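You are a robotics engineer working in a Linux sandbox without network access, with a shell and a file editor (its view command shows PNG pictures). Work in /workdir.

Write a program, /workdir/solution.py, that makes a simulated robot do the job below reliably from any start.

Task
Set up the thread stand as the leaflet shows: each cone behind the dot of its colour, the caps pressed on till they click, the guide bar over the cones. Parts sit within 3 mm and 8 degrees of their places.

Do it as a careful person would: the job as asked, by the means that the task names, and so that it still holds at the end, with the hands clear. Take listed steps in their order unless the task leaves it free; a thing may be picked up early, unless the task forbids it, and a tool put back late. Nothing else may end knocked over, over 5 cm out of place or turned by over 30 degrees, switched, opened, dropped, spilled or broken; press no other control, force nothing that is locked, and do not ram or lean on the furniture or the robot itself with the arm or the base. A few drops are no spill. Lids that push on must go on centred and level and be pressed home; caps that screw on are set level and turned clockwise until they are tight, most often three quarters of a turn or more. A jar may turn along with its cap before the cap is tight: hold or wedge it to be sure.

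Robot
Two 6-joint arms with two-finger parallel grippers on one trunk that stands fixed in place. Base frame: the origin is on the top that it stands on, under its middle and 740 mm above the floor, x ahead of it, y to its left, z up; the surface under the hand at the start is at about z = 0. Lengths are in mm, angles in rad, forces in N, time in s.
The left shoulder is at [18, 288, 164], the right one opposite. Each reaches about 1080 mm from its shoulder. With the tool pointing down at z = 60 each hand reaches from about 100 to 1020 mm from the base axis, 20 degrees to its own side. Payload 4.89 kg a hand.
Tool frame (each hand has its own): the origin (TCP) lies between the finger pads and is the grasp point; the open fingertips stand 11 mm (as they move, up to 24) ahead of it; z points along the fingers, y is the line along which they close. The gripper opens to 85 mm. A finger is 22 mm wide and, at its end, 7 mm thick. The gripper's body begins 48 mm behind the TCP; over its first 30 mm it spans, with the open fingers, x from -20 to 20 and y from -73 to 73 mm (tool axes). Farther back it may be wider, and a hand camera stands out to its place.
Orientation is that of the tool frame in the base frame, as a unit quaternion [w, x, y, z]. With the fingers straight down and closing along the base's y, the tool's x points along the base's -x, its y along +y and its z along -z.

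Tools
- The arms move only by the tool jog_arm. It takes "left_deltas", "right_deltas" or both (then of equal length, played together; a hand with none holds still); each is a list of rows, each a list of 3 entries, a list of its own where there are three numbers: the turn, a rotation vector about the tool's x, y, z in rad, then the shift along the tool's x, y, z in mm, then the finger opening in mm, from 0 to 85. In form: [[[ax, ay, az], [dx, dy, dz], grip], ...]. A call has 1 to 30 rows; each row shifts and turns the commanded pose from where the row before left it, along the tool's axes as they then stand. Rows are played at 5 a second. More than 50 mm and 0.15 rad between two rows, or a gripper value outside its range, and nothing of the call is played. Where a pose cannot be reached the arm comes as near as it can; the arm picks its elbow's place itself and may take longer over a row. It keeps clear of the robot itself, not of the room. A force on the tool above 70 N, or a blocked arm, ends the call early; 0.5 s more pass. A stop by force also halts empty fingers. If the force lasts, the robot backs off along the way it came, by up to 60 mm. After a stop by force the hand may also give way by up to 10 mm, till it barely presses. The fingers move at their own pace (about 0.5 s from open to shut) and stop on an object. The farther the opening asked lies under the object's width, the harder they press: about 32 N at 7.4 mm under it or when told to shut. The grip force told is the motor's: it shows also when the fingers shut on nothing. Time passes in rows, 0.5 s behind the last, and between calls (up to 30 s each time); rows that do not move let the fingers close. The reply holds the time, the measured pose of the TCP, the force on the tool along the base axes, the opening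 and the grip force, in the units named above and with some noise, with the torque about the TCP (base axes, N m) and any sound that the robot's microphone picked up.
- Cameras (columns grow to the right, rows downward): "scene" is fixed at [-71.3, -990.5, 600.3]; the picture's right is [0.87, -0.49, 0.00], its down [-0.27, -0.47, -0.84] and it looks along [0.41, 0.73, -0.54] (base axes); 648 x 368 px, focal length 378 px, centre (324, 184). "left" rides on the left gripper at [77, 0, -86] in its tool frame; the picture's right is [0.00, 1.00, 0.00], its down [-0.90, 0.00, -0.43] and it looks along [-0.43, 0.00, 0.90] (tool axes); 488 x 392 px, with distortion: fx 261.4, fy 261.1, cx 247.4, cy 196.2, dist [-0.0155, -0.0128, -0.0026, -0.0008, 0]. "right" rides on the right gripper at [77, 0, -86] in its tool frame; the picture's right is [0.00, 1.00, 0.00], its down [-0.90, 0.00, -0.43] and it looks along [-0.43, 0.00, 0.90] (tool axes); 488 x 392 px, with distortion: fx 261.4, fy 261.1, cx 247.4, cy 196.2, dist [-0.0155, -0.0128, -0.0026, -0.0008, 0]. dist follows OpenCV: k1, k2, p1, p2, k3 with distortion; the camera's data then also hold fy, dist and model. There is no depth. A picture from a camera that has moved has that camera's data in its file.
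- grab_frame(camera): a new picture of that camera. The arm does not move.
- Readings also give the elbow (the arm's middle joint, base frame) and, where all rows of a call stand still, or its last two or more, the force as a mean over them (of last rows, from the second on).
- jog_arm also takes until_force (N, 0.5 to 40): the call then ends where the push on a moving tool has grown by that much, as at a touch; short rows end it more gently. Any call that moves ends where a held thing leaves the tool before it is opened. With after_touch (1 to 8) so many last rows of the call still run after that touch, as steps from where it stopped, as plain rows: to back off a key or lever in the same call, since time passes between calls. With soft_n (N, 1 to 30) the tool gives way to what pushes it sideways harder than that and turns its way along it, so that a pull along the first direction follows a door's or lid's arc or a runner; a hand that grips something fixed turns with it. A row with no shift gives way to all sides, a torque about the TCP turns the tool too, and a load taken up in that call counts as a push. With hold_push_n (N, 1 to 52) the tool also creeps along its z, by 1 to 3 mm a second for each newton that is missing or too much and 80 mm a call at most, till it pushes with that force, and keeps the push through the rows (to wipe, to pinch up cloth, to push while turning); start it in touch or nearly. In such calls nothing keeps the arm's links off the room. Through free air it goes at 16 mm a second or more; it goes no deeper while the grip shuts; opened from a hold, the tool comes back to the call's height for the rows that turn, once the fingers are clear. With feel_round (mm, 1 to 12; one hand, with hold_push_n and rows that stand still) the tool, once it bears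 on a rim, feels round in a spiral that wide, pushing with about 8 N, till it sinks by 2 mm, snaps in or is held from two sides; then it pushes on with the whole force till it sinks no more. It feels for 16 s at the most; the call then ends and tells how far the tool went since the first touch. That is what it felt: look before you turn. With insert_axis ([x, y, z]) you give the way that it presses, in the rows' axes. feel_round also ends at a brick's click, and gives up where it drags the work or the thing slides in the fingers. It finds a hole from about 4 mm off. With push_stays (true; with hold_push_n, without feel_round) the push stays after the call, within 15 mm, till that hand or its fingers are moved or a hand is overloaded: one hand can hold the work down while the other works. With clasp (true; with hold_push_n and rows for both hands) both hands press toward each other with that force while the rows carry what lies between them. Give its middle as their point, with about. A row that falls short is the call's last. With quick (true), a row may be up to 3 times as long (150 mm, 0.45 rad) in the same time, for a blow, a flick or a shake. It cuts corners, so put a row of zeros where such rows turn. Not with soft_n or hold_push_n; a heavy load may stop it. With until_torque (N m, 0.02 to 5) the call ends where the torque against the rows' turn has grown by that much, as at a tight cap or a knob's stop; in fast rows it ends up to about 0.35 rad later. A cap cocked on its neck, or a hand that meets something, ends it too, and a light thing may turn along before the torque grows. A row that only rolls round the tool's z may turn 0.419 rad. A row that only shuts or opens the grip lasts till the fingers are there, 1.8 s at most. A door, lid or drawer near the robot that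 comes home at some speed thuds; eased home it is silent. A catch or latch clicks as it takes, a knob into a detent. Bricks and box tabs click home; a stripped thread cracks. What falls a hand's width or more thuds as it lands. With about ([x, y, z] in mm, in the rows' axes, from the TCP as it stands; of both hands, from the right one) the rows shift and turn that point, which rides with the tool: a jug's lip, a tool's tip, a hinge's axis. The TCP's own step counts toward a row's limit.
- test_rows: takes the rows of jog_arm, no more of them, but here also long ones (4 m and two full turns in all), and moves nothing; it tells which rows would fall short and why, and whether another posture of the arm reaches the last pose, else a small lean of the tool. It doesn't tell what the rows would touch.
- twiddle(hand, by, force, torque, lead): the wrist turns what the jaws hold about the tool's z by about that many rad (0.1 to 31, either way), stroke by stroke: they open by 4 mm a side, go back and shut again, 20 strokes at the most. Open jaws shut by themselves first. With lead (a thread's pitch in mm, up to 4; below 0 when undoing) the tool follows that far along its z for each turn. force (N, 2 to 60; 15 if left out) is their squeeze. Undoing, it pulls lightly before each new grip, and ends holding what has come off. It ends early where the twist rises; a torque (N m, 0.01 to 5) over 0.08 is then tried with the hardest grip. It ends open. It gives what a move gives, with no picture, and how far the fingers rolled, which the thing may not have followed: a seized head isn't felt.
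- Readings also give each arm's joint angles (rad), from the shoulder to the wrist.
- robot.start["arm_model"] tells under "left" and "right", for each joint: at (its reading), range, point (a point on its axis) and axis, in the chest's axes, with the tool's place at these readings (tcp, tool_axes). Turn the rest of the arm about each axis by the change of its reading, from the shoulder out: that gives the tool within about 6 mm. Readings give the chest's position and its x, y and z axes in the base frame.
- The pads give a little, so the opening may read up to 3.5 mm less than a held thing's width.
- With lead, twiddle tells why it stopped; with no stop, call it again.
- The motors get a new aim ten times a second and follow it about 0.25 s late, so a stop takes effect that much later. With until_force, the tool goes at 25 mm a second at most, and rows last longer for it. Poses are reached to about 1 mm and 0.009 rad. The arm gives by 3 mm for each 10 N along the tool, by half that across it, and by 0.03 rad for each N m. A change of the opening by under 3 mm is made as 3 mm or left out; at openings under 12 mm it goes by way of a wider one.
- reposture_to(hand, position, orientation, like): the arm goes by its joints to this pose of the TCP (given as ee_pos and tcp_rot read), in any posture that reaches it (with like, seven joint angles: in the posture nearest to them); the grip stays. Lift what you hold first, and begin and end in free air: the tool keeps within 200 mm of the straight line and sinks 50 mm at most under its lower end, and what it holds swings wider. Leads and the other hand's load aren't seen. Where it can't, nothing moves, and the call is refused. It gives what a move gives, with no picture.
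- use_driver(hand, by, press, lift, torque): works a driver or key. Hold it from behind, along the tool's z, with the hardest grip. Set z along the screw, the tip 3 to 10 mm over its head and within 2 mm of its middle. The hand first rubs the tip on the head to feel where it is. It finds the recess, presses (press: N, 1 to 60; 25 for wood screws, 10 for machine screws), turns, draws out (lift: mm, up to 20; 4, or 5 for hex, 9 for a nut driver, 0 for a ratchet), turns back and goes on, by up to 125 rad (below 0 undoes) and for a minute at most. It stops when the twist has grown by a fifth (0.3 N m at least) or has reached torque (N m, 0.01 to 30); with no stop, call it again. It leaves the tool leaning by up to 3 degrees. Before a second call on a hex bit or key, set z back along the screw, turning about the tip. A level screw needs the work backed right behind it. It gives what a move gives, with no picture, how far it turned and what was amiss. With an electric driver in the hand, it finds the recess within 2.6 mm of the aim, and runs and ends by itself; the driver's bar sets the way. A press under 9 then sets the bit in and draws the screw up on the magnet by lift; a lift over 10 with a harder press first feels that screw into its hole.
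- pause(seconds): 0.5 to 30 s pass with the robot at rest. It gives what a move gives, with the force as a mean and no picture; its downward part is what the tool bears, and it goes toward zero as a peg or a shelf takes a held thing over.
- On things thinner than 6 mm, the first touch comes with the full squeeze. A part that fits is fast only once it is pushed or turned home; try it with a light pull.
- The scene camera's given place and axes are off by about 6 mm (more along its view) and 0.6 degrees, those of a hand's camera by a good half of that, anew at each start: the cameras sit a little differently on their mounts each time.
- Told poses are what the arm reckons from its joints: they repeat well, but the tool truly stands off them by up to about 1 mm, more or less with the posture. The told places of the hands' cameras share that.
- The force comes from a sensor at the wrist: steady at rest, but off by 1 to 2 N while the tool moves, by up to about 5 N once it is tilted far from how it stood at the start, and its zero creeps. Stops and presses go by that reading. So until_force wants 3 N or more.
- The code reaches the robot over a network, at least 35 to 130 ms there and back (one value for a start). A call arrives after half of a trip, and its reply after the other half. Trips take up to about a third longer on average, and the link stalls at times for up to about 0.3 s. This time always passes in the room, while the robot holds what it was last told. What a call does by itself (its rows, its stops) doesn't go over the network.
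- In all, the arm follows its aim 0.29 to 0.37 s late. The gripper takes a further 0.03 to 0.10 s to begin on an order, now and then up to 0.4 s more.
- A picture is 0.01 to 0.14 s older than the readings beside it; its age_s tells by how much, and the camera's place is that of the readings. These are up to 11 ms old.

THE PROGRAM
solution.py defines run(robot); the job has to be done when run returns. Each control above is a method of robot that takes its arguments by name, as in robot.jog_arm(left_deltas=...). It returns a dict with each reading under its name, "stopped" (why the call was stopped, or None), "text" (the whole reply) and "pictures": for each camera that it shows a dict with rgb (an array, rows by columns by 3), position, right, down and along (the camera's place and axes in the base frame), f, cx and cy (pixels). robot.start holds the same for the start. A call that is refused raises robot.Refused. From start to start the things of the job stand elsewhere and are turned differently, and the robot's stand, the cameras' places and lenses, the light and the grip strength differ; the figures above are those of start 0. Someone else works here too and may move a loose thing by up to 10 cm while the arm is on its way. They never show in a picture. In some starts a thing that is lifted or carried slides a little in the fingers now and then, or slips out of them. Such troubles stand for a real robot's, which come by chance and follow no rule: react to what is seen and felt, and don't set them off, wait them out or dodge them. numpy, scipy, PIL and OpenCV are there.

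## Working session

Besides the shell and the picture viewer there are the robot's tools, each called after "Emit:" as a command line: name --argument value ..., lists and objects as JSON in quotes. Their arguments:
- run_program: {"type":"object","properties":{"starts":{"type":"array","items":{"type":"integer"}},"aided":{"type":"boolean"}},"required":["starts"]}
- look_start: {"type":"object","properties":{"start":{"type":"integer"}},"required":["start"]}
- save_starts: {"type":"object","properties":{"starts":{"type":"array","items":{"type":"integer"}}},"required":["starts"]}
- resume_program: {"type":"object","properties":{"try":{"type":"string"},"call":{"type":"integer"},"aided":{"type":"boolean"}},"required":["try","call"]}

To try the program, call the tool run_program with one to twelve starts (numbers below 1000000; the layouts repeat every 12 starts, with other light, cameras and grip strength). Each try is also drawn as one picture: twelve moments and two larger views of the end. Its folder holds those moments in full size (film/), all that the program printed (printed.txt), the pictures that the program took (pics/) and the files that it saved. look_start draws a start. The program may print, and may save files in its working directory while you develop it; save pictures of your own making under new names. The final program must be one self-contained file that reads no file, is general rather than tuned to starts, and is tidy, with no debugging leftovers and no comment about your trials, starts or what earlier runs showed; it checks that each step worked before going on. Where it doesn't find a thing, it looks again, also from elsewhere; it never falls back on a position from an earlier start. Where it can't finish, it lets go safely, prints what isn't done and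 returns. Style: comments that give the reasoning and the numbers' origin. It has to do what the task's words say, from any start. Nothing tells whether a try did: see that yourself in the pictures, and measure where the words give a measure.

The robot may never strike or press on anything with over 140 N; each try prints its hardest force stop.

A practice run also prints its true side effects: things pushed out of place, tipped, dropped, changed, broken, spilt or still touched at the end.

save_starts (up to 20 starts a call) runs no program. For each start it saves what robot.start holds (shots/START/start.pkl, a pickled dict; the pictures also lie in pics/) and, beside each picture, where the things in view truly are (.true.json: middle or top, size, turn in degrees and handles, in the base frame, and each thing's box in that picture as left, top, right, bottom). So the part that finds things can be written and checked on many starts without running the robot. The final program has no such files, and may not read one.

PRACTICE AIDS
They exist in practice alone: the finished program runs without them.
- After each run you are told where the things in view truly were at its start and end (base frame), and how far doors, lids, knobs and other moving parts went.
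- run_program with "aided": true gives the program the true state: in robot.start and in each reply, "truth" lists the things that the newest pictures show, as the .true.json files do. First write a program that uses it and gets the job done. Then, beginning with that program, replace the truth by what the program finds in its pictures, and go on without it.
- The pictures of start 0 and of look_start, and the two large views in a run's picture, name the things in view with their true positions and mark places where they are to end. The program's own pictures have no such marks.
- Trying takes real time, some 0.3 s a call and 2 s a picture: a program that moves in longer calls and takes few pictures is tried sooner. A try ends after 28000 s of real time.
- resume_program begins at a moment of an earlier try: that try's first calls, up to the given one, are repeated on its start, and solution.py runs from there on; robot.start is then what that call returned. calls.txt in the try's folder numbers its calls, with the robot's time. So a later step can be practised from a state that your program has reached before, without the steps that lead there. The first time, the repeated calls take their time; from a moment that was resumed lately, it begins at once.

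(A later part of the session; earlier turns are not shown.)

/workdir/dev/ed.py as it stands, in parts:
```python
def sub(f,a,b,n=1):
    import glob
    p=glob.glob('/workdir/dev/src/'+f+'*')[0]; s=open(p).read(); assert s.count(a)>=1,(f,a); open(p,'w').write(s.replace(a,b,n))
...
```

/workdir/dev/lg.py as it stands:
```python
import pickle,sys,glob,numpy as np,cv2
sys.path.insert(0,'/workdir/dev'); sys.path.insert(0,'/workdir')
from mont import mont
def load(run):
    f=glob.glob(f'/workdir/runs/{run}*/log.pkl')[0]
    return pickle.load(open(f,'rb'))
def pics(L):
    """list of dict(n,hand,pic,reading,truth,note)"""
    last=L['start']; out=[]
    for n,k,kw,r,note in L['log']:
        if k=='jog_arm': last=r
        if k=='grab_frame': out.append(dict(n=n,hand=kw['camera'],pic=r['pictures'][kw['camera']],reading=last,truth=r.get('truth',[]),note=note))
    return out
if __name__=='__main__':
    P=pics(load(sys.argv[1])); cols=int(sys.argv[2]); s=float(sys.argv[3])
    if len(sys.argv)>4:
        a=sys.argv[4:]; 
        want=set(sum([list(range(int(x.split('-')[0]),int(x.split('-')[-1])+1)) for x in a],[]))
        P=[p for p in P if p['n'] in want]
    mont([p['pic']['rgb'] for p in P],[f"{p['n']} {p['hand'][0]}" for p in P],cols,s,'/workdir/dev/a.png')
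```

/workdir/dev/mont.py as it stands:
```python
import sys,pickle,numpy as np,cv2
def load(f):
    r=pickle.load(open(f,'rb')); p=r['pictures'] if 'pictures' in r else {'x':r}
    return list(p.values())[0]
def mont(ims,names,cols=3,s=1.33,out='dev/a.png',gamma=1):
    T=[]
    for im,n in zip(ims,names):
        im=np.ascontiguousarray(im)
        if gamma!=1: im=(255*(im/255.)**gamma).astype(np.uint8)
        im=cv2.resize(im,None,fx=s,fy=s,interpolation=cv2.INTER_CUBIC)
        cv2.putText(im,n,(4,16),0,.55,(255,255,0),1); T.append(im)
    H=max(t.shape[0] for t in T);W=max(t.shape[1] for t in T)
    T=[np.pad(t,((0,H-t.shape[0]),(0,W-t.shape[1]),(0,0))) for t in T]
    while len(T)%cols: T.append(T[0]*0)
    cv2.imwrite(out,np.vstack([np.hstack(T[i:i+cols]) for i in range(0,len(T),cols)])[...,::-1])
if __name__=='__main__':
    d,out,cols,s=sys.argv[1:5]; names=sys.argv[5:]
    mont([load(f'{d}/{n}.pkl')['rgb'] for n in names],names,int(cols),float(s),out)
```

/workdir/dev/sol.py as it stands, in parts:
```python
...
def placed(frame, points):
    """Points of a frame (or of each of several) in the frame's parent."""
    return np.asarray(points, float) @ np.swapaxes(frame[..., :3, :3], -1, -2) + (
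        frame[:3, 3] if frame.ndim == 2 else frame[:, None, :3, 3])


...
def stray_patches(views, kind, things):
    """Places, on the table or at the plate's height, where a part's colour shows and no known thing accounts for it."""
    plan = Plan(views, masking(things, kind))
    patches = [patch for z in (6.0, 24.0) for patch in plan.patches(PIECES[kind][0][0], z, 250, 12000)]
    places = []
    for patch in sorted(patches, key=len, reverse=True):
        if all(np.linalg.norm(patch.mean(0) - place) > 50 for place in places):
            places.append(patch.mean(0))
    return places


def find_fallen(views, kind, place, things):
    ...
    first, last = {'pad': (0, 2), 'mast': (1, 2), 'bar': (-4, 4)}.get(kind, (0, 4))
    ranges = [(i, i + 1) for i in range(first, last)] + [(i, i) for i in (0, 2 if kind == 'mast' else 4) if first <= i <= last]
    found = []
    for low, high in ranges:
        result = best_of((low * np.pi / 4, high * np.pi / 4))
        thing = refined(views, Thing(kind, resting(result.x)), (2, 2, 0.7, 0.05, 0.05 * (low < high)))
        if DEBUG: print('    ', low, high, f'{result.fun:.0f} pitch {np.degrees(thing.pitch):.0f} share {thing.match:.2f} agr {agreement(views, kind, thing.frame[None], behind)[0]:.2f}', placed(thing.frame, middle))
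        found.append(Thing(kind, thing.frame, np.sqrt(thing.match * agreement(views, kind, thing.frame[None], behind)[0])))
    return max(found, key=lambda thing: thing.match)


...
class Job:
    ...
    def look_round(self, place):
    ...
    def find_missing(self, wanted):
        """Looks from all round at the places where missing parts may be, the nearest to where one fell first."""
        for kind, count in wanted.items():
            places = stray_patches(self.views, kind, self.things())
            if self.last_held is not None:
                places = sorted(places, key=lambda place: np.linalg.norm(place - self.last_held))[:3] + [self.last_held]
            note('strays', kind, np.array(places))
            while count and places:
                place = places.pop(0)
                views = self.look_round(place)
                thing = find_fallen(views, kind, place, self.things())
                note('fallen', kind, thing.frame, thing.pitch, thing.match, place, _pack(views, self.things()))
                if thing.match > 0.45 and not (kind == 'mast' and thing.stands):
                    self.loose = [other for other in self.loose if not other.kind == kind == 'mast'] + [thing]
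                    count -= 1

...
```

```bash
cd /workdir/dev/src; cat 40_measure.py 50_room.py; cd ..; cat dbg.py xd.py xs.py xr.py res.py ff.py fv.py ed.py
```

```text
# ---------------------------------------------------------------------------------------------------------------
# Measuring: edges to a fraction of a pixel, the stand's dots, and the cameras' true places on their mounts.
# ---------------------------------------------------------------------------------------------------------------

MOUNT_SPREAD = np.array([3, 3, 6, 0.006, 0.006, 0.006])       # a hand camera's told place is about this far off


def contrast(view, pixels, normals):
    """How much the colour changes across these pixels, in levels a pixel."""
    ahead, behind = view.colour_at(pixels + 0.75 * normals), view.colour_at(pixels - 0.75 * normals)
    return np.linalg.norm(ahead - behind, axis=-1) / 1.5


def nearest_edges(view, pixels, normals, reach):
    """For each pixel, the way along its normal to the strongest edge within reach, and that edge's contrast."""
    steps = np.arange(-reach - 1, reach + 1.01, 0.25)
    slope = contrast(view, pixels[:, None] + steps[:, None] * normals[:, None], normals[:, None])
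    slope = cv2.GaussianBlur(slope, (5, 1), 1.0)
    peak = slope[:, 2:-2].argmax(1) + 2
    before, top, after = (slope[np.arange(len(peak)), peak + i] for i in (-2, 0, 2))
    way = steps[peak] + 0.25 * np.clip((after - before) / (2 * top - before - after + 1e-6), -1, 1)
    return way, np.where((top >= before) & (top >= after), top, 0)


def dots_in(view, stand, colours, reach):
    """The pixel of each dot that shows whole within `reach` pixels of where it is expected, by its place in the row."""
    found = {}
    for index, colour in enumerate(colours):
        rim = view.project(placed(stand.frame, circle(DOT_RADIUS, DOT_Z, (0, ROW[index]))))
        middle = view.project(placed(stand.frame, (0, ROW[index], DOT_Z)))
        area = cv2.contourArea(rim.astype(np.float32))
        _, _, stats, middles = cv2.connectedComponentsWithStats((view.labels == colour).astype(np.uint8))
        near = [m for m, s in zip(middles[1:], stats[1:, cv2.CC_STAT_AREA])
                if 0.2 < s / area < 1.6 and np.linalg.norm(m - middle) < reach]
        if not near:
            continue
        shift = min(near, key=lambda m: np.linalg.norm(m - middle)) - middle
        tangents = np.roll(rim, -1, 0) - np.roll(rim, 1, 0)
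        normals = unit(tangents[:, ::-1] * [1, -1])
        normals *= np.sign(((rim - middle) * normals).sum())
        # Only where white plate lies round the dot: the plate's edge is near, and a pin or a cone may cross it.
        free = view.label_at(rim + shift + 3 * normals) == WHITE
        if free.mean() < 0.6:
            continue
        rim, normals = rim[free], normals[free]
        model = np.c_[normals, np.ones(len(rim))]       # shift, and swelling by blur
        for _ in range(3):
            way, _ = nearest_edges(view, rim + shift, normals, 1)
            fit = np.linalg.lstsq(model, way, rcond=None)[0]
            shift = shift + fit[:2]
        if np.std(way - model @ fit) < 0.3 and abs(fit[2]) < 0.8:
            found[index] = middle + shift
    return found


def fit_stand(views, stand, colours, reach, calibrate=False):
    """The stand as its dots in these views of one camera place it, or None if they don't show where they should.
    With `calibrate`, the camera's place on its mount is fitted as well."""
    seen = [(view, dots) for view in views if (dots := dots_in(view, stand, colours, reach))]
    if sum(len(dots) for _, dots in seen) < (8 if calibrate else 2):
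        return None
    arm = views[0].arm

    def misfit(x):
        frame = upright(x[:3], x[3])
        pixels = [view.project(placed(frame, (0, ROW[i], DOT_Z)), x[4:] if calibrate else None) - pixel
                  for view, dots in seen for i, pixel in dots.items()]
        # What is known beforehand, weighed against 0.25 pixels: the table's height to 0.7 mm, the stand's turn
        # (of use where only two dots show) to 0.01, and the mount as well as it is told.
        known = [x[2] / 0.7, (x[3] - stand.yaw) / 0.01, *(x[4:] / MOUNT_SPREAD[:len(x) - 4])]
        return np.r_[np.ravel(pixels), 0.25 * np.array(known)]

    start = np.r_[stand.point, stand.yaw, arm.mount if calibrate else []]
    fit = least_squares(misfit, start, loss='soft_l1', f_scale=0.5, x_scale='jac')
    if np.percentile(np.abs(fit.fun), 90) > 1.2:
        return None
    if calibrate:
        arm.mount = fit.x[4:]
    return Thing('stand', upright(fit.x[:3], fit.x[3]))


def fit_outline(views, kind, frame_at, spread, reaches=(4, 2, 1.5)):
    """Fits the numbers x of frame_at(x) so that a thing's outline and rims lie on the pictures' edges; `spread` says
    how far each is expected from zero. Returns them and the share of the visible outline that found an edge."""
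    spread = np.asarray(spread, float)
    x, share = np.zeros(len(spread)), 0.0
    for reach in reaches:
        marks = []
        for view in views:
            points, normals, _ = view.outline(kind, frame_at(x), rims=True, spacing=2)
            pixels = view.project(placed(frame_at(x), points))
            shown = view.label_at(pixels) != HIDDEN
            if shown.any():
                way, strength = nearest_edges(view, pixels[shown], normals[shown], reach)
                edges = pixels[shown] + way[:, None] * normals[shown]
                marks.append((view, points[shown], normals[shown], edges, np.clip((strength - 1.5) / 6, 0, 1)))
        if not marks:
            return x, 0.0
        weights = np.concatenate([mark[4] for mark in marks])

        def misses(x):
            frame = frame_at(x)
            return np.concatenate([((view.project(placed(frame, points)) - edges) * normals).sum(1)
                                   for view, points, normals, edges, _ in marks])

        def misfit(x):
            # Wrong edges count little (Cauchy's loss), and neighbouring ones err alike, so each counts as 1.5 pixels.
            miss = misses(x)
            return np.r_[weights * np.sign(miss) * 0.6 * np.sqrt(np.log1p((miss / 0.6) ** 2)) / 1.5, x / spread]

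        x = least_squares(misfit, x, x_scale=spread, max_nfev=15).x
        share = np.mean((np.abs(misses(x)) < 1) & (weights > 0.1))
    return x, share


def refined(views, thing, spread, reaches=(4, 2, 1.5)):
    """A thing moved onto the pictures' edges. `spread` is for x, y, z, yaw and pitch; zero keeps one as it is."""
    free = np.diag(np.ones(5))[np.array(spread) > 0]

    def frame_at(x):
        x = x @ free
        return pitched(thing.point + x[:3], thing.yaw + x[3], thing.pitch + x[4])

    x, share = fit_outline(views, thing.kind, frame_at, free @ spread, reaches)
    return Thing(thing.kind, frame_at(x), share)


def hole_is_empty(view, frame):
    """Whether a square hole, at this frame, shows dark. Empty, it is a third as bright as its rim; the mast is not."""
    grid = box_corners((-3, 0, 3), (-3, 0, 3), (0,))
    hole, rim = (view.colour_at(view.project(placed(frame, points))[None]).mean(-1)
                 for points in (grid, box_corners((-9.5, 9.5), (-9.5, 9.5), (0,))))
    note('hole', 'mast', np.percentile(hole, 30) / np.median(rim))
    return np.percentile(hole, 30) < 0.5 * np.median(rim)


# ---------------------------------------------------------------------------------------------------------------
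# Keeping clear. Everything stands on the table, so a map of heights will do: a pose that is clear in it is also
# clear all the way up from there.
# ---------------------------------------------------------------------------------------------------------------

class Room:
    CORNER, SIZE, CELL = np.array([-400.0, -1100.0]), (750, 1100), 2.0

    def __init__(self, things, above=-np.inf, below=np.inf):
        """Only what has its top between two heights counts; that goes for the table too."""
        pieces = [points for thing in things for points in thing.pieces() if above < points[:, 2].max() < below]
        self.pieces = sorted(pieces, key=lambda points: points[:, 2].max())
        self.table = 0.0 if above < 0 else -np.inf
        # The wall is somewhere behind the leaflet, so the arms stay in front of the leaflet's back.
        self.wall = max([p[:, 0].max() for thing in things if thing.kind == 'leaflet' for p in thing.pieces()] + [740])
        self.maps = {}

    def heights(self, margin):
        """The map with every footprint widened by a margin."""
        if margin not in self.maps:
            heights = np.full(self.SIZE, self.table, np.float32)
            for points in self.pieces:
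                widened = (points[:, None, :2] + circle(margin, 0, count=12)[:, :2]).reshape(-1, 2)
                hull = cv2.convexHull(np.round((widened - self.CORNER)[:, ::-1] / self.CELL * 16).astype(np.int32))
                cv2.fillConvexPoly(heights, hull, float(points[:, 2].max()), shift=4)
            heights[int((self.wall - margin - self.CORNER[0]) / self.CELL):] = 5000
            self.maps[margin] = heights
        return self.maps[margin]

    def overlap(self, points, margin):
        """How far these points would have to rise to be over everything within the margin of them."""
        cells = np.clip(np.round((points[:, :2] - self.CORNER) / self.CELL).astype(int), 0, np.array(self.SIZE) - 1)
        return (self.heights(margin)[cells[:, 0], cells[:, 1]] - points[:, 2]).max()

    def arm_overlap(self, links, q, tool_points, margin):
        """The same for an arm at a pose: its links, and the points that ride with its tool. The wrist's housings jut
        out of their capsules, which matters where they come down among the things."""
        wrist = [(start, end, radius + 25 * (min(start[2], end[2]) < 210)) for start, end, radius in links[4:7]]
        return max(self.overlap(placed(frame_of(q[:3], axes(q)), tool_points), margin),
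                   *(self.overlap(capsule_points(start, end) - radius * UP, radius + 5)
                     for start, end, radius in links[2:4] + wrist + links[7:]))


def distance_to(capsules, points):
    """Least distance from some points to the surfaces of some capsules."""
    least = np.inf
    for start, end, radius in capsules:
        along = np.clip((points - start) @ (end - start) / ((end - start) @ (end - start)), 0, 1)
        least = min(least, np.linalg.norm(points - start - along[:, None] * (end - start), axis=1).min() - radius)
    return least


def self_clearance(links, q, tool_points, others):
    """Least distance from an arm's hand, load and wrist to its own foot and upper arm, and to other capsules."""
    near = links[:3] + others
    return min(distance_to(near, placed(frame_of(q[:3], axes(q)), tool_points[::4])),
               *(distance_to(near, capsule_points(start, end)) - radius for start, end, radius in links[5:]))



# ---- dev only -------------------------------------------------------------------------------------------------
import pickle as _pk, time as _tm
class _Spy:
    def __init__(s, r):
        s._r = r; s.log = []; s.n = 0; s.last = r.start
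    def __getattr__(s, k):
        f = getattr(s._r, k)
        if k in ('start', 'Refused') or not callable(f): return f
        def call(**kw):
            out = f(**kw); s.n += 1
            if k == 'jog_arm': s.last = out
            s.log.append((s.n, k, kw, out, _NOTE[:])); _NOTE.clear()
            return out
        return call
def _pack(views, things):
    def one(v):
        d = {k: x for k, x in v.__dict__.items() if k not in ('arm', 'smooth')}; d['rgb'] = d['rgb'].astype(np.uint8); d['mount'] = v.arm.mount.copy(); d['width'] = v.arm.width; return d
    return dict(views=[one(v) for v in views], things=[(t.kind, t.frame) for t in things])
_NOTE = []
def note(*a): _NOTE.append(a)
_run = run
def run(robot):
    spy = _Spy(robot); globals()['SPY'] = spy; t = _tm.process_time()
    try:
        _run(spy)
    finally:
        spy.log.append((spy.n+1,'end',{},{},_NOTE[:]))
        _pk.dump(dict(start=robot.start, log=spy.log), open('log.pkl', 'wb'))
        print('cpu', round(_tm.process_time() - t))

# test: let each part go once on its way, to practise the recovery
_enter = Job.enter; _done = set(); _rng = np.random.default_rng(SEED)
def _enter2(j, arm, place):
    kind = arm.load.kind
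    if (kind, place) in _done: return _enter(j, arm, place)
    _done.add((kind, place)); mode = MODES[(len(_done) - 1) % len(MODES)]
    a = _rng.uniform(0, 6.28); r = _rng.uniform(4, 14) if mode == 'h' else 0
    q = j.pose_for_load(arm, placed(j.stand.frame, (place[0] + r * np.cos(a), place[1] + r * np.sin(a), ENTRY[kind] + 35)), j.stand.yaw)
    if mode == 'h':
        j.travel(arm, q); arm.grip(arm.hold.opening)
    else:
        path = j.route(arm, q); arm.follow(path[:1])
        rows = arm.rows(path[1:-1][:30]); R = rows[arm.hand + '_deltas']; k = int(len(R) * _rng.uniform(0.15, 0.85))
        del R[k + 2:]
        for row in R[k:]: row[2] = arm.hold.opening
        arm.reply = j.robot.jog_arm(**rows); arm.point, arm.axes = arm.measured(); arm.opening = arm.hold.opening
    arm.grip(arm.opening); j.robot.pause(seconds=2)
    raise Trouble(f'dropped {mode}')
Job.enter = _enter2
SEED=1; MODES='hthh'

_S = {'places': [[244.8955223880597, -407.5820895522388, 0.0], [315.576, -316.656, 0.0], [258.20483870967746, -298.27580645161294, 0.0], [341.3488372093023, 139.25581395348837, 0.0], [112.84304207119742, -173.58576051779937, 0.0], [498.7674418604651, -31.41860465116279, 0.0], [403.70542635658916, 189.984496124031, 0.0], [115.37023370233703, -11.030750307503075, 0.0], [409.2648648648649, -617.2864864864865, 0.0], [566.1539855072464, -270.1394927536232, 0.0], [43.144444444444446, 102.94444444444444, 0.0], [171.53763440860214, 372.76881720430106, 0.0], [401.6401384083045, -326.0899653979239, 0.0], [460.78504672897196, -422.3551401869159, 0.0], [367.9295918367347, -534.3908163265306, 0.0], [493.96638655462186, 110.54621848739495, 0.0], [497.51020408163265, 232.47521865889212, 0.0], [272.3650913667729, -14.629587135528904, 0.0], [367.9295918367347, -534.3908163265306, 6.0]],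 'arms': [([1.4187873285829633, -0.2046391318545343, 3.1919070208949414, -0.011124675438175673, -3.328325945052319e-05, -0.0014795539403139987], [-0.14846086502075195, 0.04592323303222656], 4.772691249847412), ([-0.18951302508425955, -2.498937886812775, -0.5928649177349951, 0.0053363081736904835, 0.0030128698106501673, 0.00044055318292521176], [-0.1304936408996582, 0.01984429359436035], 4.657652378082275)], 'active': 0, 'stand': ('stand', [[0.9999991937234537, -0.0012698631589429757, 0.0, 328.2605591555381], [0.0012698631589429757, 0.9999991937234537, 0.0, -99.3690360363756], [0.0, 0.0, 0.9999999999999999, -0.10848548165891331], [0.0, 0.0, 0.0, 1.0]]), 'leaflet': ('leaflet', [[0.986257076930714, -0.16521797179509162, 0.0, 585.5], [0.16521797179509162, 0.986257076930714, 0.0, -21.5], [0.0, 0.0, 1.0, 0.0], [0.0, 0.0, 0.0, 1.0]]), 'colours': [6, 4, 5, 7], 'loose': [('holder', [[1.0, 0.0, 0.0, 244.8955223880597], [0.0, 1.0, 0.0, -407.5820895522388], [0.0, 0.0, 1.0, 0.0], [0.0, 0.0, 0.0, 1.0]]), ('cap', [[1.0, 0.0, 0.0, 315.576], [0.0, 1.0, 0.0, -316.656], [0.0, 0.0, 1.0, 0.0], [0.0, 0.0, 0.0, 1.0]]), ('cap', [[1.0, 0.0, 0.0, 258.20483870967746], [0.0, 1.0, 0.0, -298.27580645161294], [0.0, 0.0, 1.0, 0.0], [0.0, 0.0, 0.0, 1.0]]), ('cap', [[1.0, 0.0, 0.0, 341.3488372093023], [0.0, 1.0, 0.0, 139.25581395348837], [0.0, 0.0, 1.0, 0.0], [0.0, 0.0, 0.0, 1.0]]), ('holder', [[1.0, 0.0, 0.0, 112.84304207119742], [0.0, 1.0, 0.0, -173.58576051779937], [0.0, 0.0, 1.0, 0.0], [0.0, 0.0, 0.0, 1.0]]), ('cap', [[1.0, 0.0, 0.0, 403.70542635658916], [0.0, 1.0, 0.0, 189.984496124031], [0.0, 0.0, 1.0, 0.0], [0.0, 0.0, 0.0, 1.0]]), ('holder', [[1.0, 0.0, 0.0, 409.2648648648649], [0.0, 1.0, 0.0, -617.2864864864865], [0.0, 0.0, 1.0, 0.0], [0.0, 0.0, 0.0, 1.0]]), ('holder', [[1.0, 0.0, 0.0, 566.1539855072464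], [0.0, 1.0, 0.0, -270.1394927536232], [0.0, 0.0, 1.0, 0.0], [0.0, 0.0, 0.0, 1.0]]), ('red', [[1.0, 0.0, 0.0, 401.6401384083045], [0.0, 1.0, 0.0, -326.0899653979239], [0.0, 0.0, 1.0, 0.0], [0.0, 0.0, 0.0, 1.0]]), ('yellow', [[1.0, 0.0, 0.0, 460.78504672897196], [0.0, 1.0, 0.0, -422.3551401869159], [0.0, 0.0, 1.0, 0.0], [0.0, 0.0, 0.0, 1.0]]), ('block', [[1.0, 0.0, 0.0, 367.9295918367347], [0.0, 1.0, 0.0, -534.3908163265306], [0.0, 0.0, 1.0, 0.0], [0.0, 0.0, 0.0, 1.0]]), ('green', [[1.0, 0.0, 0.0, 493.96638655462186], [0.0, 1.0, 0.0, 110.54621848739495], [0.0, 0.0, 1.0, 0.0], [0.0, 0.0, 0.0, 1.0]]), ('blue', [[1.0, 0.0, 0.0, 497.51020408163265], [0.0, 1.0, 0.0, 232.47521865889212], [0.0, 0.0, 1.0, 0.0], [0.0, 0.0, 0.0, 1.0]]), ('bar', [[0.9987928369935459, -0.0491209606011949, 0.0, 272.3650913667729], [0.0491209606011949, 0.9987928369935459, 0.0, -14.629587135528904], [0.0, 0.0, 1.0, 0.0], [0.0, 0.0, 0.0, 1.0]]), ('mast', [[1.0, 0.0, 0.0, 367.9295918367347], [0.0, 1.0, 0.0, -534.3908163265306], [0.0, 0.0, 1.0, 6.0], [0.0, 0.0, 0.0, 1.0]])], 'fitted': [(('pad', (43.0, -127.5)), ('pad', [[0.9999999999999999, -6.034917644751488e-20, 0.0, 43.0], [4.8071018965899326e-20, 0.9999999999999999, 0.0, -127.49999999999999], [0.0, 0.0, 1.0, 18.0], [0.0, 0.0, 0.0, 1.0]])), (('pad', (43.0, -42.5)), ('pad', [[0.9999999999999999, -1.6057736184907466e-19, 0.0, 43.0], [1.3255493965767268e-19, 0.9999999999999999, 0.0, -42.499999999999986], [0.0, 0.0, 1.0, 18.0], [0.0, 0.0, 0.0, 1.0]])), (('pad', (43.0, 42.5)), ('pad', [[0.9999999999999999, -6.656570905093199e-21, 0.0, 43.0], [1.3452360180291382e-19, 1.0, 0.0, 42.5], [0.0, 0.0, 1.0, 18.0], [0.0, 0.0, 0.0, 1.0]])), (('pad', (43.0, 127.5)), ('pad', [[0.9999999999999999, -1.458644397046892e-19, 0.0, 43.0], [2.8781625445615593e-19, 0.9999999999999999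, 0.0, 127.5], [0.0, 0.0, 1.0, 18.0], [0.0, 0.0, 0.0, 1.0]]))]}
def _ready(j, *a):
    T = lambda t: t and Thing(t[0], np.array(t[1]))
    for a, (m, t, l) in zip(j.arms, _S['arms']): a.mount, a.table_tint, a.table_light = np.array(m), np.array(t, np.float32), l
    j.active = j.arms[_S['active']]; j.stand = T(_S['stand']); j.leaflet = T(_S['leaflet']); j.colours = _S['colours']
    j.loose = [T(t) for t in _S['loose']]; j.fitted = {k: T(t) for k, t in _S['fitted']}
    j.table_places = [np.array(p) for p in _S['places']]
Job.get_ready = _ready
_fit = Job.fit
class _End(BaseException): pass
def _fit2(j, kind, place):
    if len(j.fitted) >= 12: raise Trouble('end of test')
    if (kind, place) not in j.fitted: _fit(j, kind, place)
Job.fit = _fit2
# res.py RUN STEP : replays a try offline up to the start of step STEP (0..17), writes dev/xr.py, prints the call to resume from
import sys,pickle,glob,importlib.util,base64,io,contextlib
sys.path.insert(0,'/workdir/dev')
from lg import load
FIRST=[]
class Stop(BaseException): pass
class Fake:
    class Refused(Exception): pass
    def __init__(s,L): s.start=L['start']; s.log=L['log']; s.n=0
    def __getattr__(s,k):
        def call(**kw):
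            n,kk,_,r,_=s.log[s.n]
            if kk!=k: print('replay diverges at',n,kk,k); raise Stop
            s.n+=1; return r
        return call
def module(run):
    f=glob.glob(f'/workdir/runs/{run}*/solution.py')[0]
    sp=importlib.util.spec_from_file_location('old',f); m=importlib.util.module_from_spec(sp); sys.modules['old']=m; sp.loader.exec_module(m); return m
def snap(j):
    T=lambda t: t and (t.kind,t.frame.tolist())
    return dict(places=FIRST,arms=[(a.mount.tolist(),a.table_tint.tolist(),float(a.table_light)) for a in j.arms],active=j.arms.index(j.active),
        stand=T(j.stand),leaflet=T(j.leaflet),colours=[int(c) for c in j.colours],loose=[T(t) for t in j.loose],fitted=[((k[0],tuple(map(float,k[1]))),T(t)) for k,t in j.fitted.items()])
XR='''
_S = %r
def _ready(j, *a):
    T = lambda t: t and Thing(t[0], np.array(t[1]))
    for a, (m, t, l) in zip(j.arms, _S['arms']): a.mount, a.table_tint, a.table_light = np.array(m), np.array(t, np.float32), l
    j.active = j.arms[_S['active']]; j.stand = T(_S['stand']); j.leaflet = T(_S['leaflet']); j.colours = _S['colours']
    j.loose = [T(t) for t in _S['loose']]; j.fitted = {k: T(t) for k, t in _S['fitted']}
    j.table_places = [np.array(p) for p in _S['places']]
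Job.get_ready = _ready
_fit = Job.fit
class _End(BaseException): pass
def _fit2(j, kind, place):
    if len(j.fitted) >= %d: raise Trouble('end of test')
    if (kind, place) not in j.fitted: _fit(j, kind, place)
Job.fit = _fit2
'''
if __name__=='__main__':
    run,step=sys.argv[1],int(sys.argv[2]); end=int(sys.argv[3]) if len(sys.argv)>3 else 18
    L=load(run); m=module(run); F=Fake(L); fit=m.Job.fit
    def hook(j,*a):
        if not FIRST: FIRST.extend(t.point.tolist() for t in j.loose)
        if len(j.fitted)==step:
            open('/workdir/dev/xr.py','w').write(XR%(snap(j),end))
            n=F.n
            while L['log'][n-1][1]!='jog_arm': n-=1
            print('resume at call',n); raise Stop
        return fit(j,*a)
    m.Job.fit=hook
    try: m._run(F)
    except Stop: pass
# offline find_fallen: ff.py RUN|f20 [calls]
import sys,pickle,time,types,numpy as np,cv2
sys.path.insert(0,'/workdir/dev')
import sol as S
from lg import load
np.set_printoptions(linewidth=200,suppress=True,precision=1)
def unpack(d):
    v=S.View.__new__(S.View); v.__dict__.update(d); v.rgb=d['rgb'].astype(np.float32); v.smooth=cv2.GaussianBlur(v.rgb,(0,0),.8)
    v.arm=types.SimpleNamespace(mount=d['mount'],width=d['width']); return v
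def cases(run):
    C=pickle.load(open('/tmp/f20.pkl','rb')) if run=='f20' else [(n,t[1],t[5],t[6]) for n,k,kw,r,notes in load(run)['log'] for t in notes if t[0]=='fallen']
    return [(n,kind,place,[unpack(v) for v in d['views']],[S.Thing(*t) for t in d['things']]) for n,kind,place,d in C]
if __name__=='__main__':
    S.DEBUG='-v' in sys.argv; sys.argv=[a for a in sys.argv if a!='-v']
    want=[int(x) for x in sys.argv[2:]]
    for n,kind,place,V,T in cases(sys.argv[1]):
        if want and n not in want: continue
        t0=time.time(); t=S.find_fallen(V,kind,place,T); print(n,kind,t.skin().mean(0),f'yaw {np.degrees(t.yaw):.0f} pitch {np.degrees(t.pitch):.0f} m {t.match:.2f} {time.time()-t0:.0f}s')
# fv.py RUN : what the search for fallen parts found, against the truth
from lg import *
NAME={'pad':'felt pad','holder':'cone holder','cap':'spool cap','mast':'square mast','bar':'thread guide bar',**{c:c+' thread cone' for c in('red','green','blue','yellow')}}
MID={'pad':4.5,'holder':23.5,'cap':8,'mast':105,'bar':13}
for run in sys.argv[1:]:
    L=load(run); T={}; print('==',run)
    for n,k,kw,r,notes in L['log']:
        for t in notes:
            if t[0]=='trouble': print(n,'T',t[2][:70])
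            if t[0]=='peck': print(n,'peck',t[1],t[2],np.round(t[3],1))
            if t[0]=='pressed': print(n,'pressed',round(t[2],1))
            if t[0]=='strays':
                odd=[(np.int_(u['centre']).tolist(),u['tilt']) for u in T.values() if u['name']==NAME[t[1]] and (u['tilt']>8)]
                print(n,'strays',t[1],np.int_(t[2]).tolist(),*odd)
            if t[0]=='fallen':
                c=t[2][:3,3]+t[2][:3,2]*MID.get(t[1],52.5)-(t[2][:3,0]*25.5 if t[1]=='bar' else 0)
                U=[u for u in T.values() if u['name']==NAME[t[1]]]; u=min(U,key=lambda u:np.linalg.norm(c-u['centre'])) if U else None
                print(n,' found',np.int_(c).tolist(),f'pitch {np.degrees(t[3]):.0f} m {t[4]:.2f}',u and f"| err {np.round(c-u['centre']).astype(int).tolist()} tilt {u['tilt']}")
        if k=='grab_frame':
            for u in r.get('truth',[]):
                for key in [key for key in T if T[key]['name']==u['name'] and (np.linalg.norm(np.subtract(T[key]['centre'],u['centre']))<15 or T[key]['n']<n-60)]: del T[key]
                T[len(T),n,u['name'],tuple(u['centre'])]=dict(u,n=n)
        if k=='jog_arm' and r['stopped'] and 'force on the tool changed' not in r['stopped'] and 'left the tool' not in r['stopped']: print(n,r['stopped'][:90])
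def sub(f,a,b,n=1):
    import glob
    p=glob.glob('/workdir/dev/src/'+f+'*')[0]; s=open(p).read(); assert s.count(a)>=1,(f,a); open(p,'w').write(s.replace(a,b,n))
def between(f,a,z,b):
    import glob
    p=glob.glob('/workdir/dev/src/'+f+'*')[0]; s=open(p).read(); i=s.index(a); j=s.index(z,i+1) if z else len(s); open(p,'w').write(s[:i]+b+s[j:])
```

```bash
cd /workdir/dev; cat > /tmp/e.py <<'EOF'
import sys; sys.path.insert(0,'/workdir/dev')
from ed import *
sub('55',"""    places = []
    for patch in sorted(patches, key=len, reverse=True):
        if all(np.linalg.norm(patch.mean(0) - place) > 50 for place in places):
            places.append(patch.mean(0))
    return places
""","""    places = []
    for place in [patch.mean(0) for patch in sorted(patches, key=len, reverse=True)]:
        in_front = all(placed(np.linalg.inv(thing.frame), (*place, 0))[0] < 15 for thing in things if thing.kind == 'leaflet')
        if in_front and all(np.linalg.norm(place - other) > 50 for other in places):
            places.append(place)
    return places
""")
sub('55',"""    return max(found, key=lambda thing: thing.match)
""","""    # One that stands, on its foot or head, is the likelier where a leaning one fits hardly better.
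    return max(found, key=lambda thing: thing.match + 0.05 * (abs(np.sin(thing.pitch)) < 1e-6))
""")
sub('60',"""                views = self.look_round(place)
""","""                views = self.look_round(place)
                if len(views) < 2:
                    continue
""")
EOF
python3 /tmp/e.py && ./build.sh && cd /workdir && python3 -c "import solution"; ls runs | tail -5; cat dev/tr.py | head -40; cat dev/ev.py
```

```text
019_start42
020_start44
021_start44
022_start44
023_start44
# trace a run: python3 dev/tr.py RUN [from to] [-v]
from lg import *
import sol as S
np.set_printoptions(linewidth=200,suppress=True,precision=1)
a=[x for x in sys.argv[1:] if x[0]!='-']; V='-v' in sys.argv
L=load(a[0]); lo=int(a[1]) if len(a)>1 else 0; hi=int(a[2]) if len(a)>2 else 1e9
def f(x):
    if isinstance(x,np.ndarray):
        if x.shape==(4,4): return f"[{x[0,3]:.1f} {x[1,3]:.1f} {x[2,3]:.1f} lean {np.degrees(x[0,2]):.1f} {np.degrees(x[1,2]):.1f}]"
        return str(np.round(x,3).tolist())
    if isinstance(x,(float,np.floating)): return f'{x:.2f}'
    return str(x)
for n,k,kw,r,notes in L['log']:
    if not lo<=n<=hi: continue
    for t in notes: print(n,'  #',*[f(x) for x in t if x is not None and not isinstance(x,dict)])
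    if k=='jog_arm':
        h='left' if 'left_deltas' in kw else 'right'; rows=kw[h+'_deltas']
        heard=[l for l in r['text'].split('\n') if 'heard' in l or 'leant' in l]
        if V or r['stopped'] or heard:
            print(n,f"t{r['t']:.0f}",h[0],len(rows),'g',rows[-1][2],np.array(r[h+'_ee_pos']),'w',r[h+'_width'],'gf',r[h+'_gripper_force'],'F',np.array(r[h+'_contact_force']),(r['stopped'] or '')[:70],*heard)
    elif V and k=='grab_frame': print(n,'pic')
# ev.py RUN... : troubles, pecks and large in-hand shifts with the truth around them
from lg import *
NAME={'pad':'felt pad','holder':'cone holder','cap':'spool cap','mast':'square mast','bar':'thread guide bar',**{c:c+' thread cone' for c in('red','green','blue','yellow')}}
for run in sys.argv[1:]:
    L=load(run); print('==',run); last=None; hand='left'
    for n,k,kw,r,notes in L['log']:
        for t in notes:
            if t[0]=='trouble':
                p=np.array(last[hand+'_ee_pos']); T=[u for u in last.get('truth',[]) if u['name']==NAME[t[1]]]
                u=min(T,key=lambda u:np.linalg.norm(p-u['centre'])) if T else None
                print(n,'T',t[2][:50],'| tcp',p.round().astype(int).tolist(),u and (np.int_(u['centre']).tolist(),u['tilt']))
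            if t[0]=='peck': print(n,'peck',t[1],t[2],np.round(t[3],1))
            if t[0]=='load' and (np.abs(t[3][:3]).max()>1.6 or abs(t[3][3])>.02 or t[4]<.5): print(n,'load',t[1],np.round(t[3],2),round(t[4],2))
            if t[0]=='seat' and (abs(t[2])>1.6 or (t[1]=='cap' and not t[3])): print(n,'seat',t[1],round(t[2],1),t[3])
        if k=='jog_arm':
            last=r; hand='left' if 'left_deltas' in kw else 'right'
            for l in r['text'].split('\n'):
                if ('heard' in l and 'snap' not in l) or 'leant' in l: print(n,l[:90])
```

Emit:
run_program --starts '[48,49,50,51]' --aided false

```text
start 48: the program ran to its end; ended at 788 s after 646 calls; force stops 0; side effects: none; picture: runs/024_start48/film.png
truly, at the start (base frame, mm): thread stand base middle [367.0, -152.0, 74.0], turned -89.0 degrees; felt pad middle [329.0, 262.0, 5.0], turned -35.0 degrees; yellow thread cone middle [427.0, -454.0, 53.0], turned -82.0 degrees; felt pad middle [269.0, 72.0, 5.0], turned -94.0 degrees; cone holder middle [209.0, -501.0, 24.0], turned 82.0 degrees; green thread cone middle [433.0, 91.0, 53.0], turned -98.0 degrees; felt pad middle [520.0, 9.0, 5.0], turned -113.0 degrees; cone holder middle [518.0, -214.0, 24.0], turned 158.0 degrees; red thread cone middle [485.0, -336.0, 53.0], turned -86.0 degrees; felt pad middle [282.0, 380.0, 5.0], turned -13.0 degrees; cone holder middle [234.0, -661.0, 24.0], turned -59.0 degrees; blue thread cone middle [509.0, 205.0, 53.0], turned 41.0 degrees; square mast middle [557.0, -550.0, 111.0], turned -121.0 degrees; thread guide bar middle [197.0, -147.0, 13.0], turned -78.0 degrees; spool cap middle [341.0, -485.0, 8.0], turned 39.0 degrees; spool cap middle [251.0, -357.0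, 8.0], turned -109.0 degrees
truly, at the end (base frame, mm): thread stand base middle [367.0, -152.0, 74.0], turned -89.0 degrees; felt pad middle [358.0, -110.0, 22.0], turned -36.0 degrees; yellow thread cone middle [355.0, -25.0, 83.0], turned -65.0 degrees; felt pad middle [360.0, -194.0, 22.0], turned -134.0 degrees; green thread cone middle [359.0, -109.0, 83.0], turned -126.0 degrees; felt pad middle [362.0, -279.0, 22.0], turned -138.0 degrees; cone holder middle [362.0, -279.0, 50.0], turned 158.0 degrees; red thread cone middle [361.0, -194.0, 83.0], turned -84.0 degrees; felt pad middle [355.0, -25.0, 22.0], turned -15.0 degrees; blue thread cone middle [362.0, -280.0, 83.0], turned -3.0 degrees; square mast middle [411.0, -151.0, 123.0], turned -89.0 degrees; thread guide bar middle [383.0, -152.0, 220.0], turned -89.0 degrees; spool cap middle [358.0, -109.0, 145.0], turned -68.0 degrees; spool cap middle [360.0, -194.0, 145.0], turned -113.0 degrees; spool cap middle [362.0, -279.0, 145.0], turned -109.0 degrees; mast holder middle [557.0, -550.0, 18.0], turned -121.0 degrees
Trying again: the holder is not where it was.
The thread stand is set up.
cpu 46

start 49: the program ran to its end; ended at 1437 s after 930 calls; force stops 0; side effects: none; picture: runs/024_start49/film.png
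truly, at the start (base frame, mm): thread stand base middle [356.0, 100.0, 74.0], turned -91.0 degrees; felt pad middle [253.0, 482.0, 5.0], turned -179.0 degrees; cone holder middle [306.0, -405.0, 24.0], turned 149.0 degrees; yellow thread cone middle [418.0, -219.0, 53.0], turned -114.0 degrees; felt pad middle [351.0, 496.0, 5.0], turned 3.0 degrees; cone holder middle [113.0, 1.0, 24.0], turned -65.0 degrees; green thread cone middle [469.0, 330.0, 53.0], turned -4.0 degrees; felt pad middle [511.0, 243.0, 5.0], turned -28.0 degrees; cone holder middle [246.0, -249.0, 24.0], turned -95.0 degrees; red thread cone middle [487.0, -25.0, 53.0], turned -170.0 degrees; cone holder middle [148.0, -109.0, 24.0], turned -95.0 degrees; blue thread cone middle [478.0, 434.0, 53.0], turned -143.0 degrees; square mast middle [355.0, -318.0, 111.0], turned -99.0 degrees; thread guide bar middle [222.0, 139.0, 13.0], turned 91.0 degrees; spool cap middle [258.0, 359.0, 8.0], turned -124.0 degrees; spool cap middle [331.0, -221.0, 8.0], turned -125.0 degrees
truly, at the end (base frame, mm): thread stand base middle [356.0, 100.0, 74.0], turned -91.0 degrees; felt pad middle [353.0, 83.0, 44.0], turned -176.0 degrees; cone holder middle [306.0, -405.0, 24.0], turned 149.0 degrees; yellow thread cone middle [418.0, -219.0, 53.0], turned -114.0 degrees; felt pad middle [347.0, 58.0, 67.0], turned -60.0 degrees; cone holder middle [113.0, 1.0, 24.0], turned -65.0 degrees; green thread cone middle [469.0, 330.0, 53.0], turned -4.0 degrees; felt pad middle [345.0, -28.0, 23.0], turned -17.0 degrees; cone holder middle [246.0, -249.0, 24.0], turned -95.0 degrees; red thread cone middle [487.0, -25.0, 53.0], turned -170.0 degrees; felt pad middle [347.0, 58.0, 78.0], turned -4.0 degrees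; cone holder middle [148.0, -109.0, 24.0], turned -95.0 degrees; blue thread cone middle [478.0, 434.0, 53.0], turned -143.0 degrees; square mast middle [355.0, -318.0, 111.0], turned -99.0 degrees; thread guide bar middle [222.0, 139.0, 13.0], turned 91.0 degrees; spool cap middle [331.0, -221.0, 8.0], turned -125.0 degrees
Trying again: the pad does not show in its place.
Trying again: the pad is not where it was.
Trying again: the pad does not show in its place.
Trying again: the pad does not show in its place.
Trying again: no pad is to be seen.
Trying again: no pad is to be seen.
Trying again: no pad is to be seen.
Trying again: no pad is to be seen.
Trying again: no pad is to be seen.
Trying again: no pad is to be seen.
Not done: the pad could not be fitted. Still to fit: pad, pad, pad, holder, holder, holder, holder, blue, red, green, yellow, cap, cap, cap, cap, mast, bar
cpu 226

start 50: the program ran to its end; ended at 780 s after 654 calls; force stops 0; side effects: none; picture: runs/024_start50/film.png
truly, at the start (base frame, mm): thread stand base middle [385.0, -101.0, 74.0], turned -97.0 degrees; felt pad middle [339.0, 287.0, 5.0], turned -4.0 degrees; cone holder middle [128.0, -557.0, 24.0], turned -135.0 degrees; yellow thread cone middle [524.0, -378.0, 53.0], turned -74.0 degrees; felt pad middle [545.0, 342.0, 5.0], turned 83.0 degrees; cone holder middle [382.0, -600.0, 24.0], turned 108.0 degrees; green thread cone middle [501.0, 139.0, 53.0], turned -80.0 degrees; felt pad middle [216.0, 361.0, 5.0], turned -27.0 degrees; cone holder middle [157.0, -282.0, 24.0], turned 22.0 degrees; red thread cone middle [425.0, -373.0, 53.0], turned -80.0 degrees; felt pad middle [130.0, 170.0, 5.0], turned 11.0 degrees; cone holder middle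 [568.0, -470.0, 24.0], turned 87.0 degrees; blue thread cone middle [479.0, 239.0, 53.0], turned -146.0 degrees; square mast middle [395.0, -510.0, 111.0], turned -98.0 degrees; thread guide bar middle [233.0, -58.0, 13.0], turned -92.0 degrees; spool cap middle [251.0, 174.0, 8.0], turned -109.0 degrees
truly, at the end (base frame, mm): thread stand base middle [385.0, -101.0, 74.0], turned -97.0 degrees; felt pad middle [372.0, -142.0, 22.0], turned -12.0 degrees; yellow thread cone middle [392.0, 28.0, 83.0], turned -81.0 degrees; felt pad middle [381.0, -57.0, 22.0], turned 73.0 degrees; green thread cone middle [381.0, -57.0, 83.0], turned -75.0 degrees; felt pad middle [391.0, 26.0, 22.0], turned -23.0 degrees; cone holder middle [363.0, -226.0, 50.0], turned -31.0 degrees; red thread cone middle [372.0, -142.0, 83.0], turned -72.0 degrees; felt pad middle [362.0, -227.0, 22.0], turned 41.0 degrees; cone holder middle [372.0, -142.0, 50.0], turned 56.0 degrees; blue thread cone middle [363.0, -227.0, 83.0], turned 163.0 degrees; square mast middle [429.0, -106.0, 123.0], turned -97.0 degrees; thread guide bar middle [401.0, -103.0, 220.0], turned -97.0 degrees; spool cap middle [391.0, 27.0, 145.0], turned -100.0 degrees; spool cap middle [372.0, -142.0, 145.0], turned -129.0 degrees; spool cap middle [382.0, -57.0, 145.0], turned -111.0 degrees
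Trying again: the holder is not where it was.
The thread stand is set up.
cpu 46

start 51: the program ran to its end; ended at 801 s after 575 calls; force stops 0; side effects: none; picture: runs/024_start51/film.png
truly, at the start (base frame, mm): thread stand base middle [390.0, 21.0, 74.0], turned -88.0 degrees; felt pad middle [194.0, 419.0, 5.0], turned -10.0 degrees; cone holder middle [408.0, -201.0, 24.0], turned 84.0 degrees; yellow thread cone middle [413.0, -355.0, 53.0], turned -119.0 degrees; felt pad middle [335.0, 412.0, 5.0], turned 12.0 degrees; cone holder middle [449.0, -558.0, 24.0], turned 130.0 degrees; green thread cone middle [429.0, 252.0, 53.0], turned -160.0 degrees; felt pad middle [511.0, 80.0, 5.0], turned 2.0 degrees; cone holder middle [278.0, -373.0, 24.0], turned -165.0 degrees; red thread cone middle [510.0, -222.0, 53.0], turned -74.0 degrees; felt pad middle [159.0, 237.0, 5.0], turned 75.0 degrees; cone holder middle [390.0, -480.0, 24.0], turned 33.0 degrees; blue thread cone middle [545.0, 322.0, 53.0], turned -123.0 degrees; square mast middle [526.0, -400.0, 111.0], turned -122.0 degrees; thread guide bar middle [218.0, -77.0, 13.0], turned -111.0 degrees; spool cap middle [265.0, 264.0, 8.0], turned -71.0 degrees
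truly, at the end (base frame, mm): thread stand base middle [390.0, 21.0, 74.0], turned -88.0 degrees; felt pad middle [379.0, 148.0, 22.0], turned -12.0 degrees; cone holder middle [385.0, -107.0, 50.0], turned 76.0 degrees; yellow thread cone middle [379.0, 148.0, 83.0], turned -118.0 degrees; felt pad middle [381.0, 63.0, 22.0], turned -2.0 degrees; green thread cone middle [381.0, 64.0, 83.0], turned -158.0 degrees; felt pad middle [385.0, -107.0, 22.0], turned -8.0 degrees; cone holder middle [383.0, -22.0, 50.0], turned -180.0 degrees; red thread cone middle [383.0, -22.0, 83.0], turned -72.0 degrees; felt pad middle [384.0, -22.0, 22.0], turned 91.0 degrees; blue thread cone middle [385.0, -107.0, 83.0], turned -122.0 degrees; square mast middle [435.0, 22.0, 123.0], turned -88.0 degrees; thread guide bar middle [407.0, 21.0, 221.0], turned -88.0 degrees; spool cap middle [379.0, 148.0, 145.0], turned -68.0 degrees; spool cap middle [386.0, -107.0, 145.0], turned -90.0 degrees; spool cap middle [381.0, 63.0, 145.0], turned -94.0 degrees
Trying again: the pad slipped out of the fingers.
The thread stand is set up.
cpu 41
```

View /workdir/runs/024_start49/film.png

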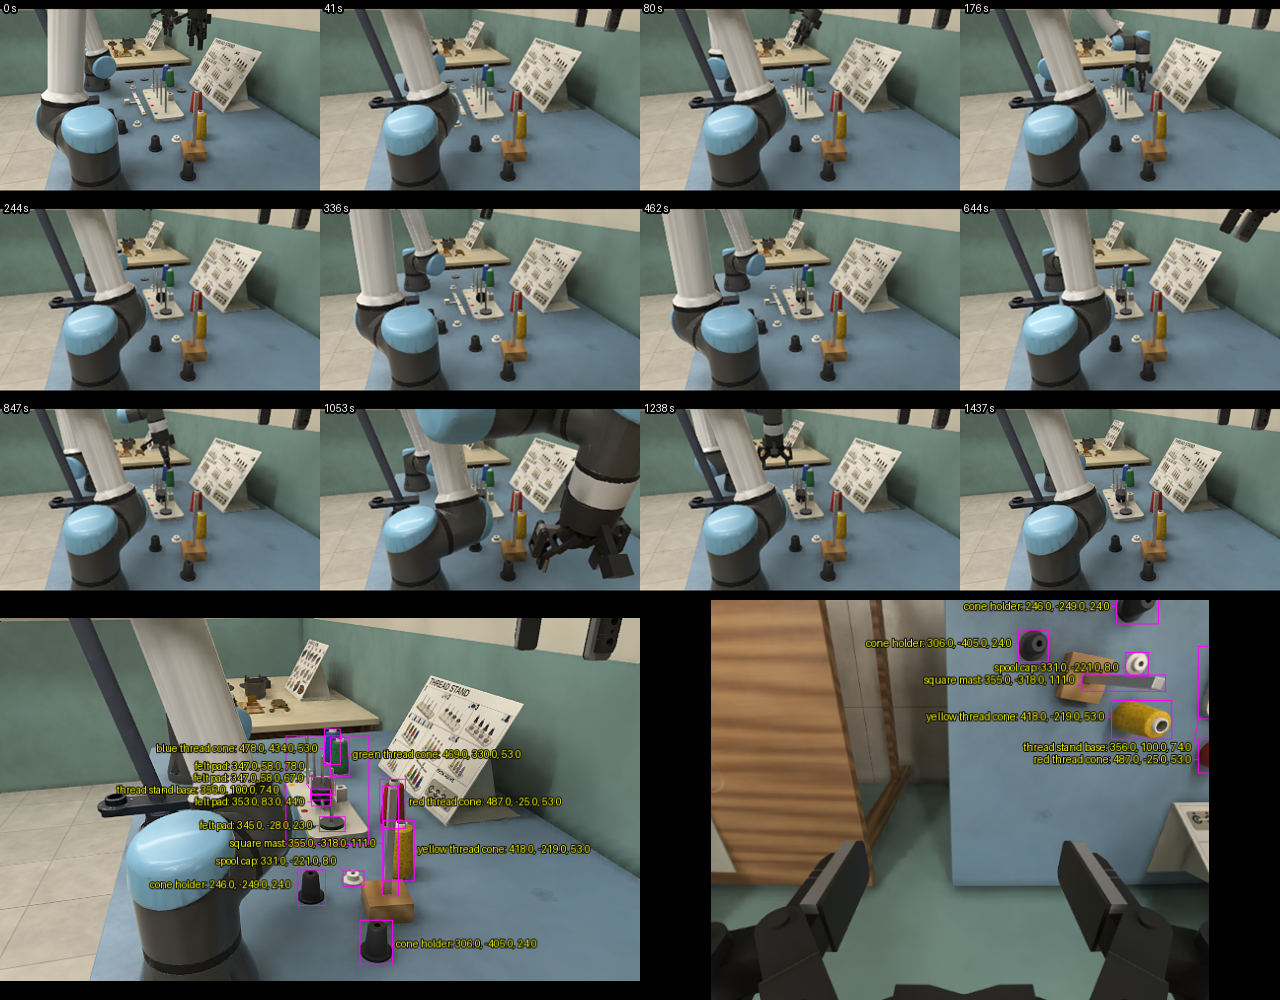

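```bash
cd /workdir/dev; python3 tr.py 024_start49 50 330 | cut -c1-220; cat lg.py
```

```text
69   # strays bar [[357.167, 769.159], [246.68, 141.068], [192.414, 135.638], [520.66, 788.149]]
81   # fallen bar [303.7 792.5 26.2 lean 0.0 0.0] 3.14 0.10 [357.167, 769.159]
94   # fallen bar [197.3 138.3 -0.2 lean 0.1 0.0] -0.00 0.81 [246.68, 141.068]
97   # locate pad [512.2 244.0 0.0 lean 0.0 0.0] 0.94
100   # locate pad [512.9 243.9 0.0 lean 0.0 0.0] 0.79
100 t176 l 3 g 46.0 [511.5 243.7  23.4] w 48.3 gf 2.1 F [0.1 0.2 0.8] stopped in row 3 (left hand): the held thing left the tool; the comman
106   # load pad [344.4 -27.5 184.4 lean -0.0 0.0] [-0.001, 0.533, -0.285, -0.0] 0.74
111   # load pad [344.6 -27.9 141.8 lean -0.1 0.0] [0.205, -0.192, -0.353, -0.001] 0.72
116   # check pad [344.7 -27.3 18.2 lean 0.0 0.0] 0.81
119   # locate pad [254.3 483.0 0.0 lean 0.0 0.0] 0.94
122   # locate pad [253.7 483.1 -0.0 lean 0.0 0.0] 0.89
122 t209 l 3 g 46.0 [255.5 482.8  25.2] w 47.1 gf 2.6 F [ 0.2 -0.7  0.5] stopped in row 3 (left hand): the held thing left the tool; the comman
128   # load pad [345.9 58.4 183.3 lean -0.0 -0.2] [0.935, 0.999, 0.151, 0.0] 0.84
133   # load pad [347.4 57.5 143.0 lean 0.1 -0.1] [-0.486, -0.028, -0.066, -0.001] 0.86
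133 t227 l 13 g 46.0 [350.1  55.4 120. ] w 46.0 gf 0.1 F [ 0.7 -0.6  0.5] stopped in row 13 (left hand): the force on the tool changed by as muc
136 t231 l 8 g 64.0 [295.7  59.5 220.2] w 63.8 gf 0.1 F [ 0.6 -0.6 -0.1]  heard: thud
138   # check pad [346.7 57.4 18.5 lean 0.0 0.0] 0.09
138   # trouble pad the pad does not show in its place
175   # check pad [346.5 58.9 18.8 lean 0.0 0.0] 0.09
175   # strays pad [[357.214, 78.75], [416.631, -651.827], [514.56, 765.929], [347.15, 56.978]]
187   # fallen pad [354.0 78.2 44.9 lean -3.1 57.2] 1.57 0.87 [357.214, 78.75]
193   # locate pad [351.8 498.0 0.0 lean 0.0 0.0] 0.94
196   # locate pad [351.5 497.6 0.0 lean 0.0 0.0] 0.00
196   # trouble pad the pad is not where it was
233   # check pad [346.5 58.7 18.7 lean 0.0 0.0] 0.09
233   # strays pad [[357.481, 78.519], [303.756, 558.724], [416.496, -651.907], [347.15, 56.978]]
245   # fallen pad [353.8 78.1 44.9 lean -2.9 57.2] 1.57 0.86 [357.481, 78.519]
260   # fallen pad [303.8 559.2 -0.1 lean 0.0 0.0] -0.00 0.98 [303.756, 558.724]
263   # locate pad [303.5 559.9 -0.1 lean 0.0 0.0] 0.94
266   # locate pad [303.6 560.7 -0.1 lean 0.0 0.0] 0.86
272   # load pad [345.4 59.5 185.3 lean -0.2 0.2] [0.278, 1.084, -0.16, -0.002] 0.85
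277   # load pad [346.6 57.6 142.9 lean 0.1 0.2] [0.384, -0.21, -0.046, 0.003] 0.83
282   # check pad [346.8 57.5 18.5 lean 0.0 0.0] 0.11
282   # trouble pad the pad does not show in its place
319   # check pad [346.4 58.8 18.8 lean 0.0 0.0] 0.09
319   # strays pad [[358.494, 64.361], [341.739, -619.502], [417.621, -627.138], [346.436, 57.754]]
import pickle,sys,glob,numpy as np,cv2
sys.path.insert(0,'/workdir/dev'); sys.path.insert(0,'/workdir')
from mont import mont
def load(run):
    f=glob.glob(f'/workdir/runs/{run}*/log.pkl')[0]
    return pickle.load(open(f,'rb'))
def pics(L):
    """list of dict(n,hand,pic,reading,truth,note)"""
    last=L['start']; out=[]
    for n,k,kw,r,note in L['log']:
        if k=='jog_arm': last=r
        if k=='grab_frame': out.append(dict(n=n,hand=kw['camera'],pic=r['pictures'][kw['camera']],reading=last,truth=r.get('truth',[]),note=note))
    return out
if __name__=='__main__':
    P=pics(load(sys.argv[1])); cols=int(sys.argv[2]); s=float(sys.argv[3])
    if len(sys.argv)>4:
        a=sys.argv[4:]; 
        want=set(sum([list(range(int(x.split('-')[0]),int(x.split('-')[-1])+1)) for x in a],[]))
        P=[p for p in P if p['n'] in want]
    mont([p['pic']['rgb'] for p in P],[f"{p['n']} {p['hand'][0]}" for p in P],cols,s,'/workdir/dev/a.png')
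```

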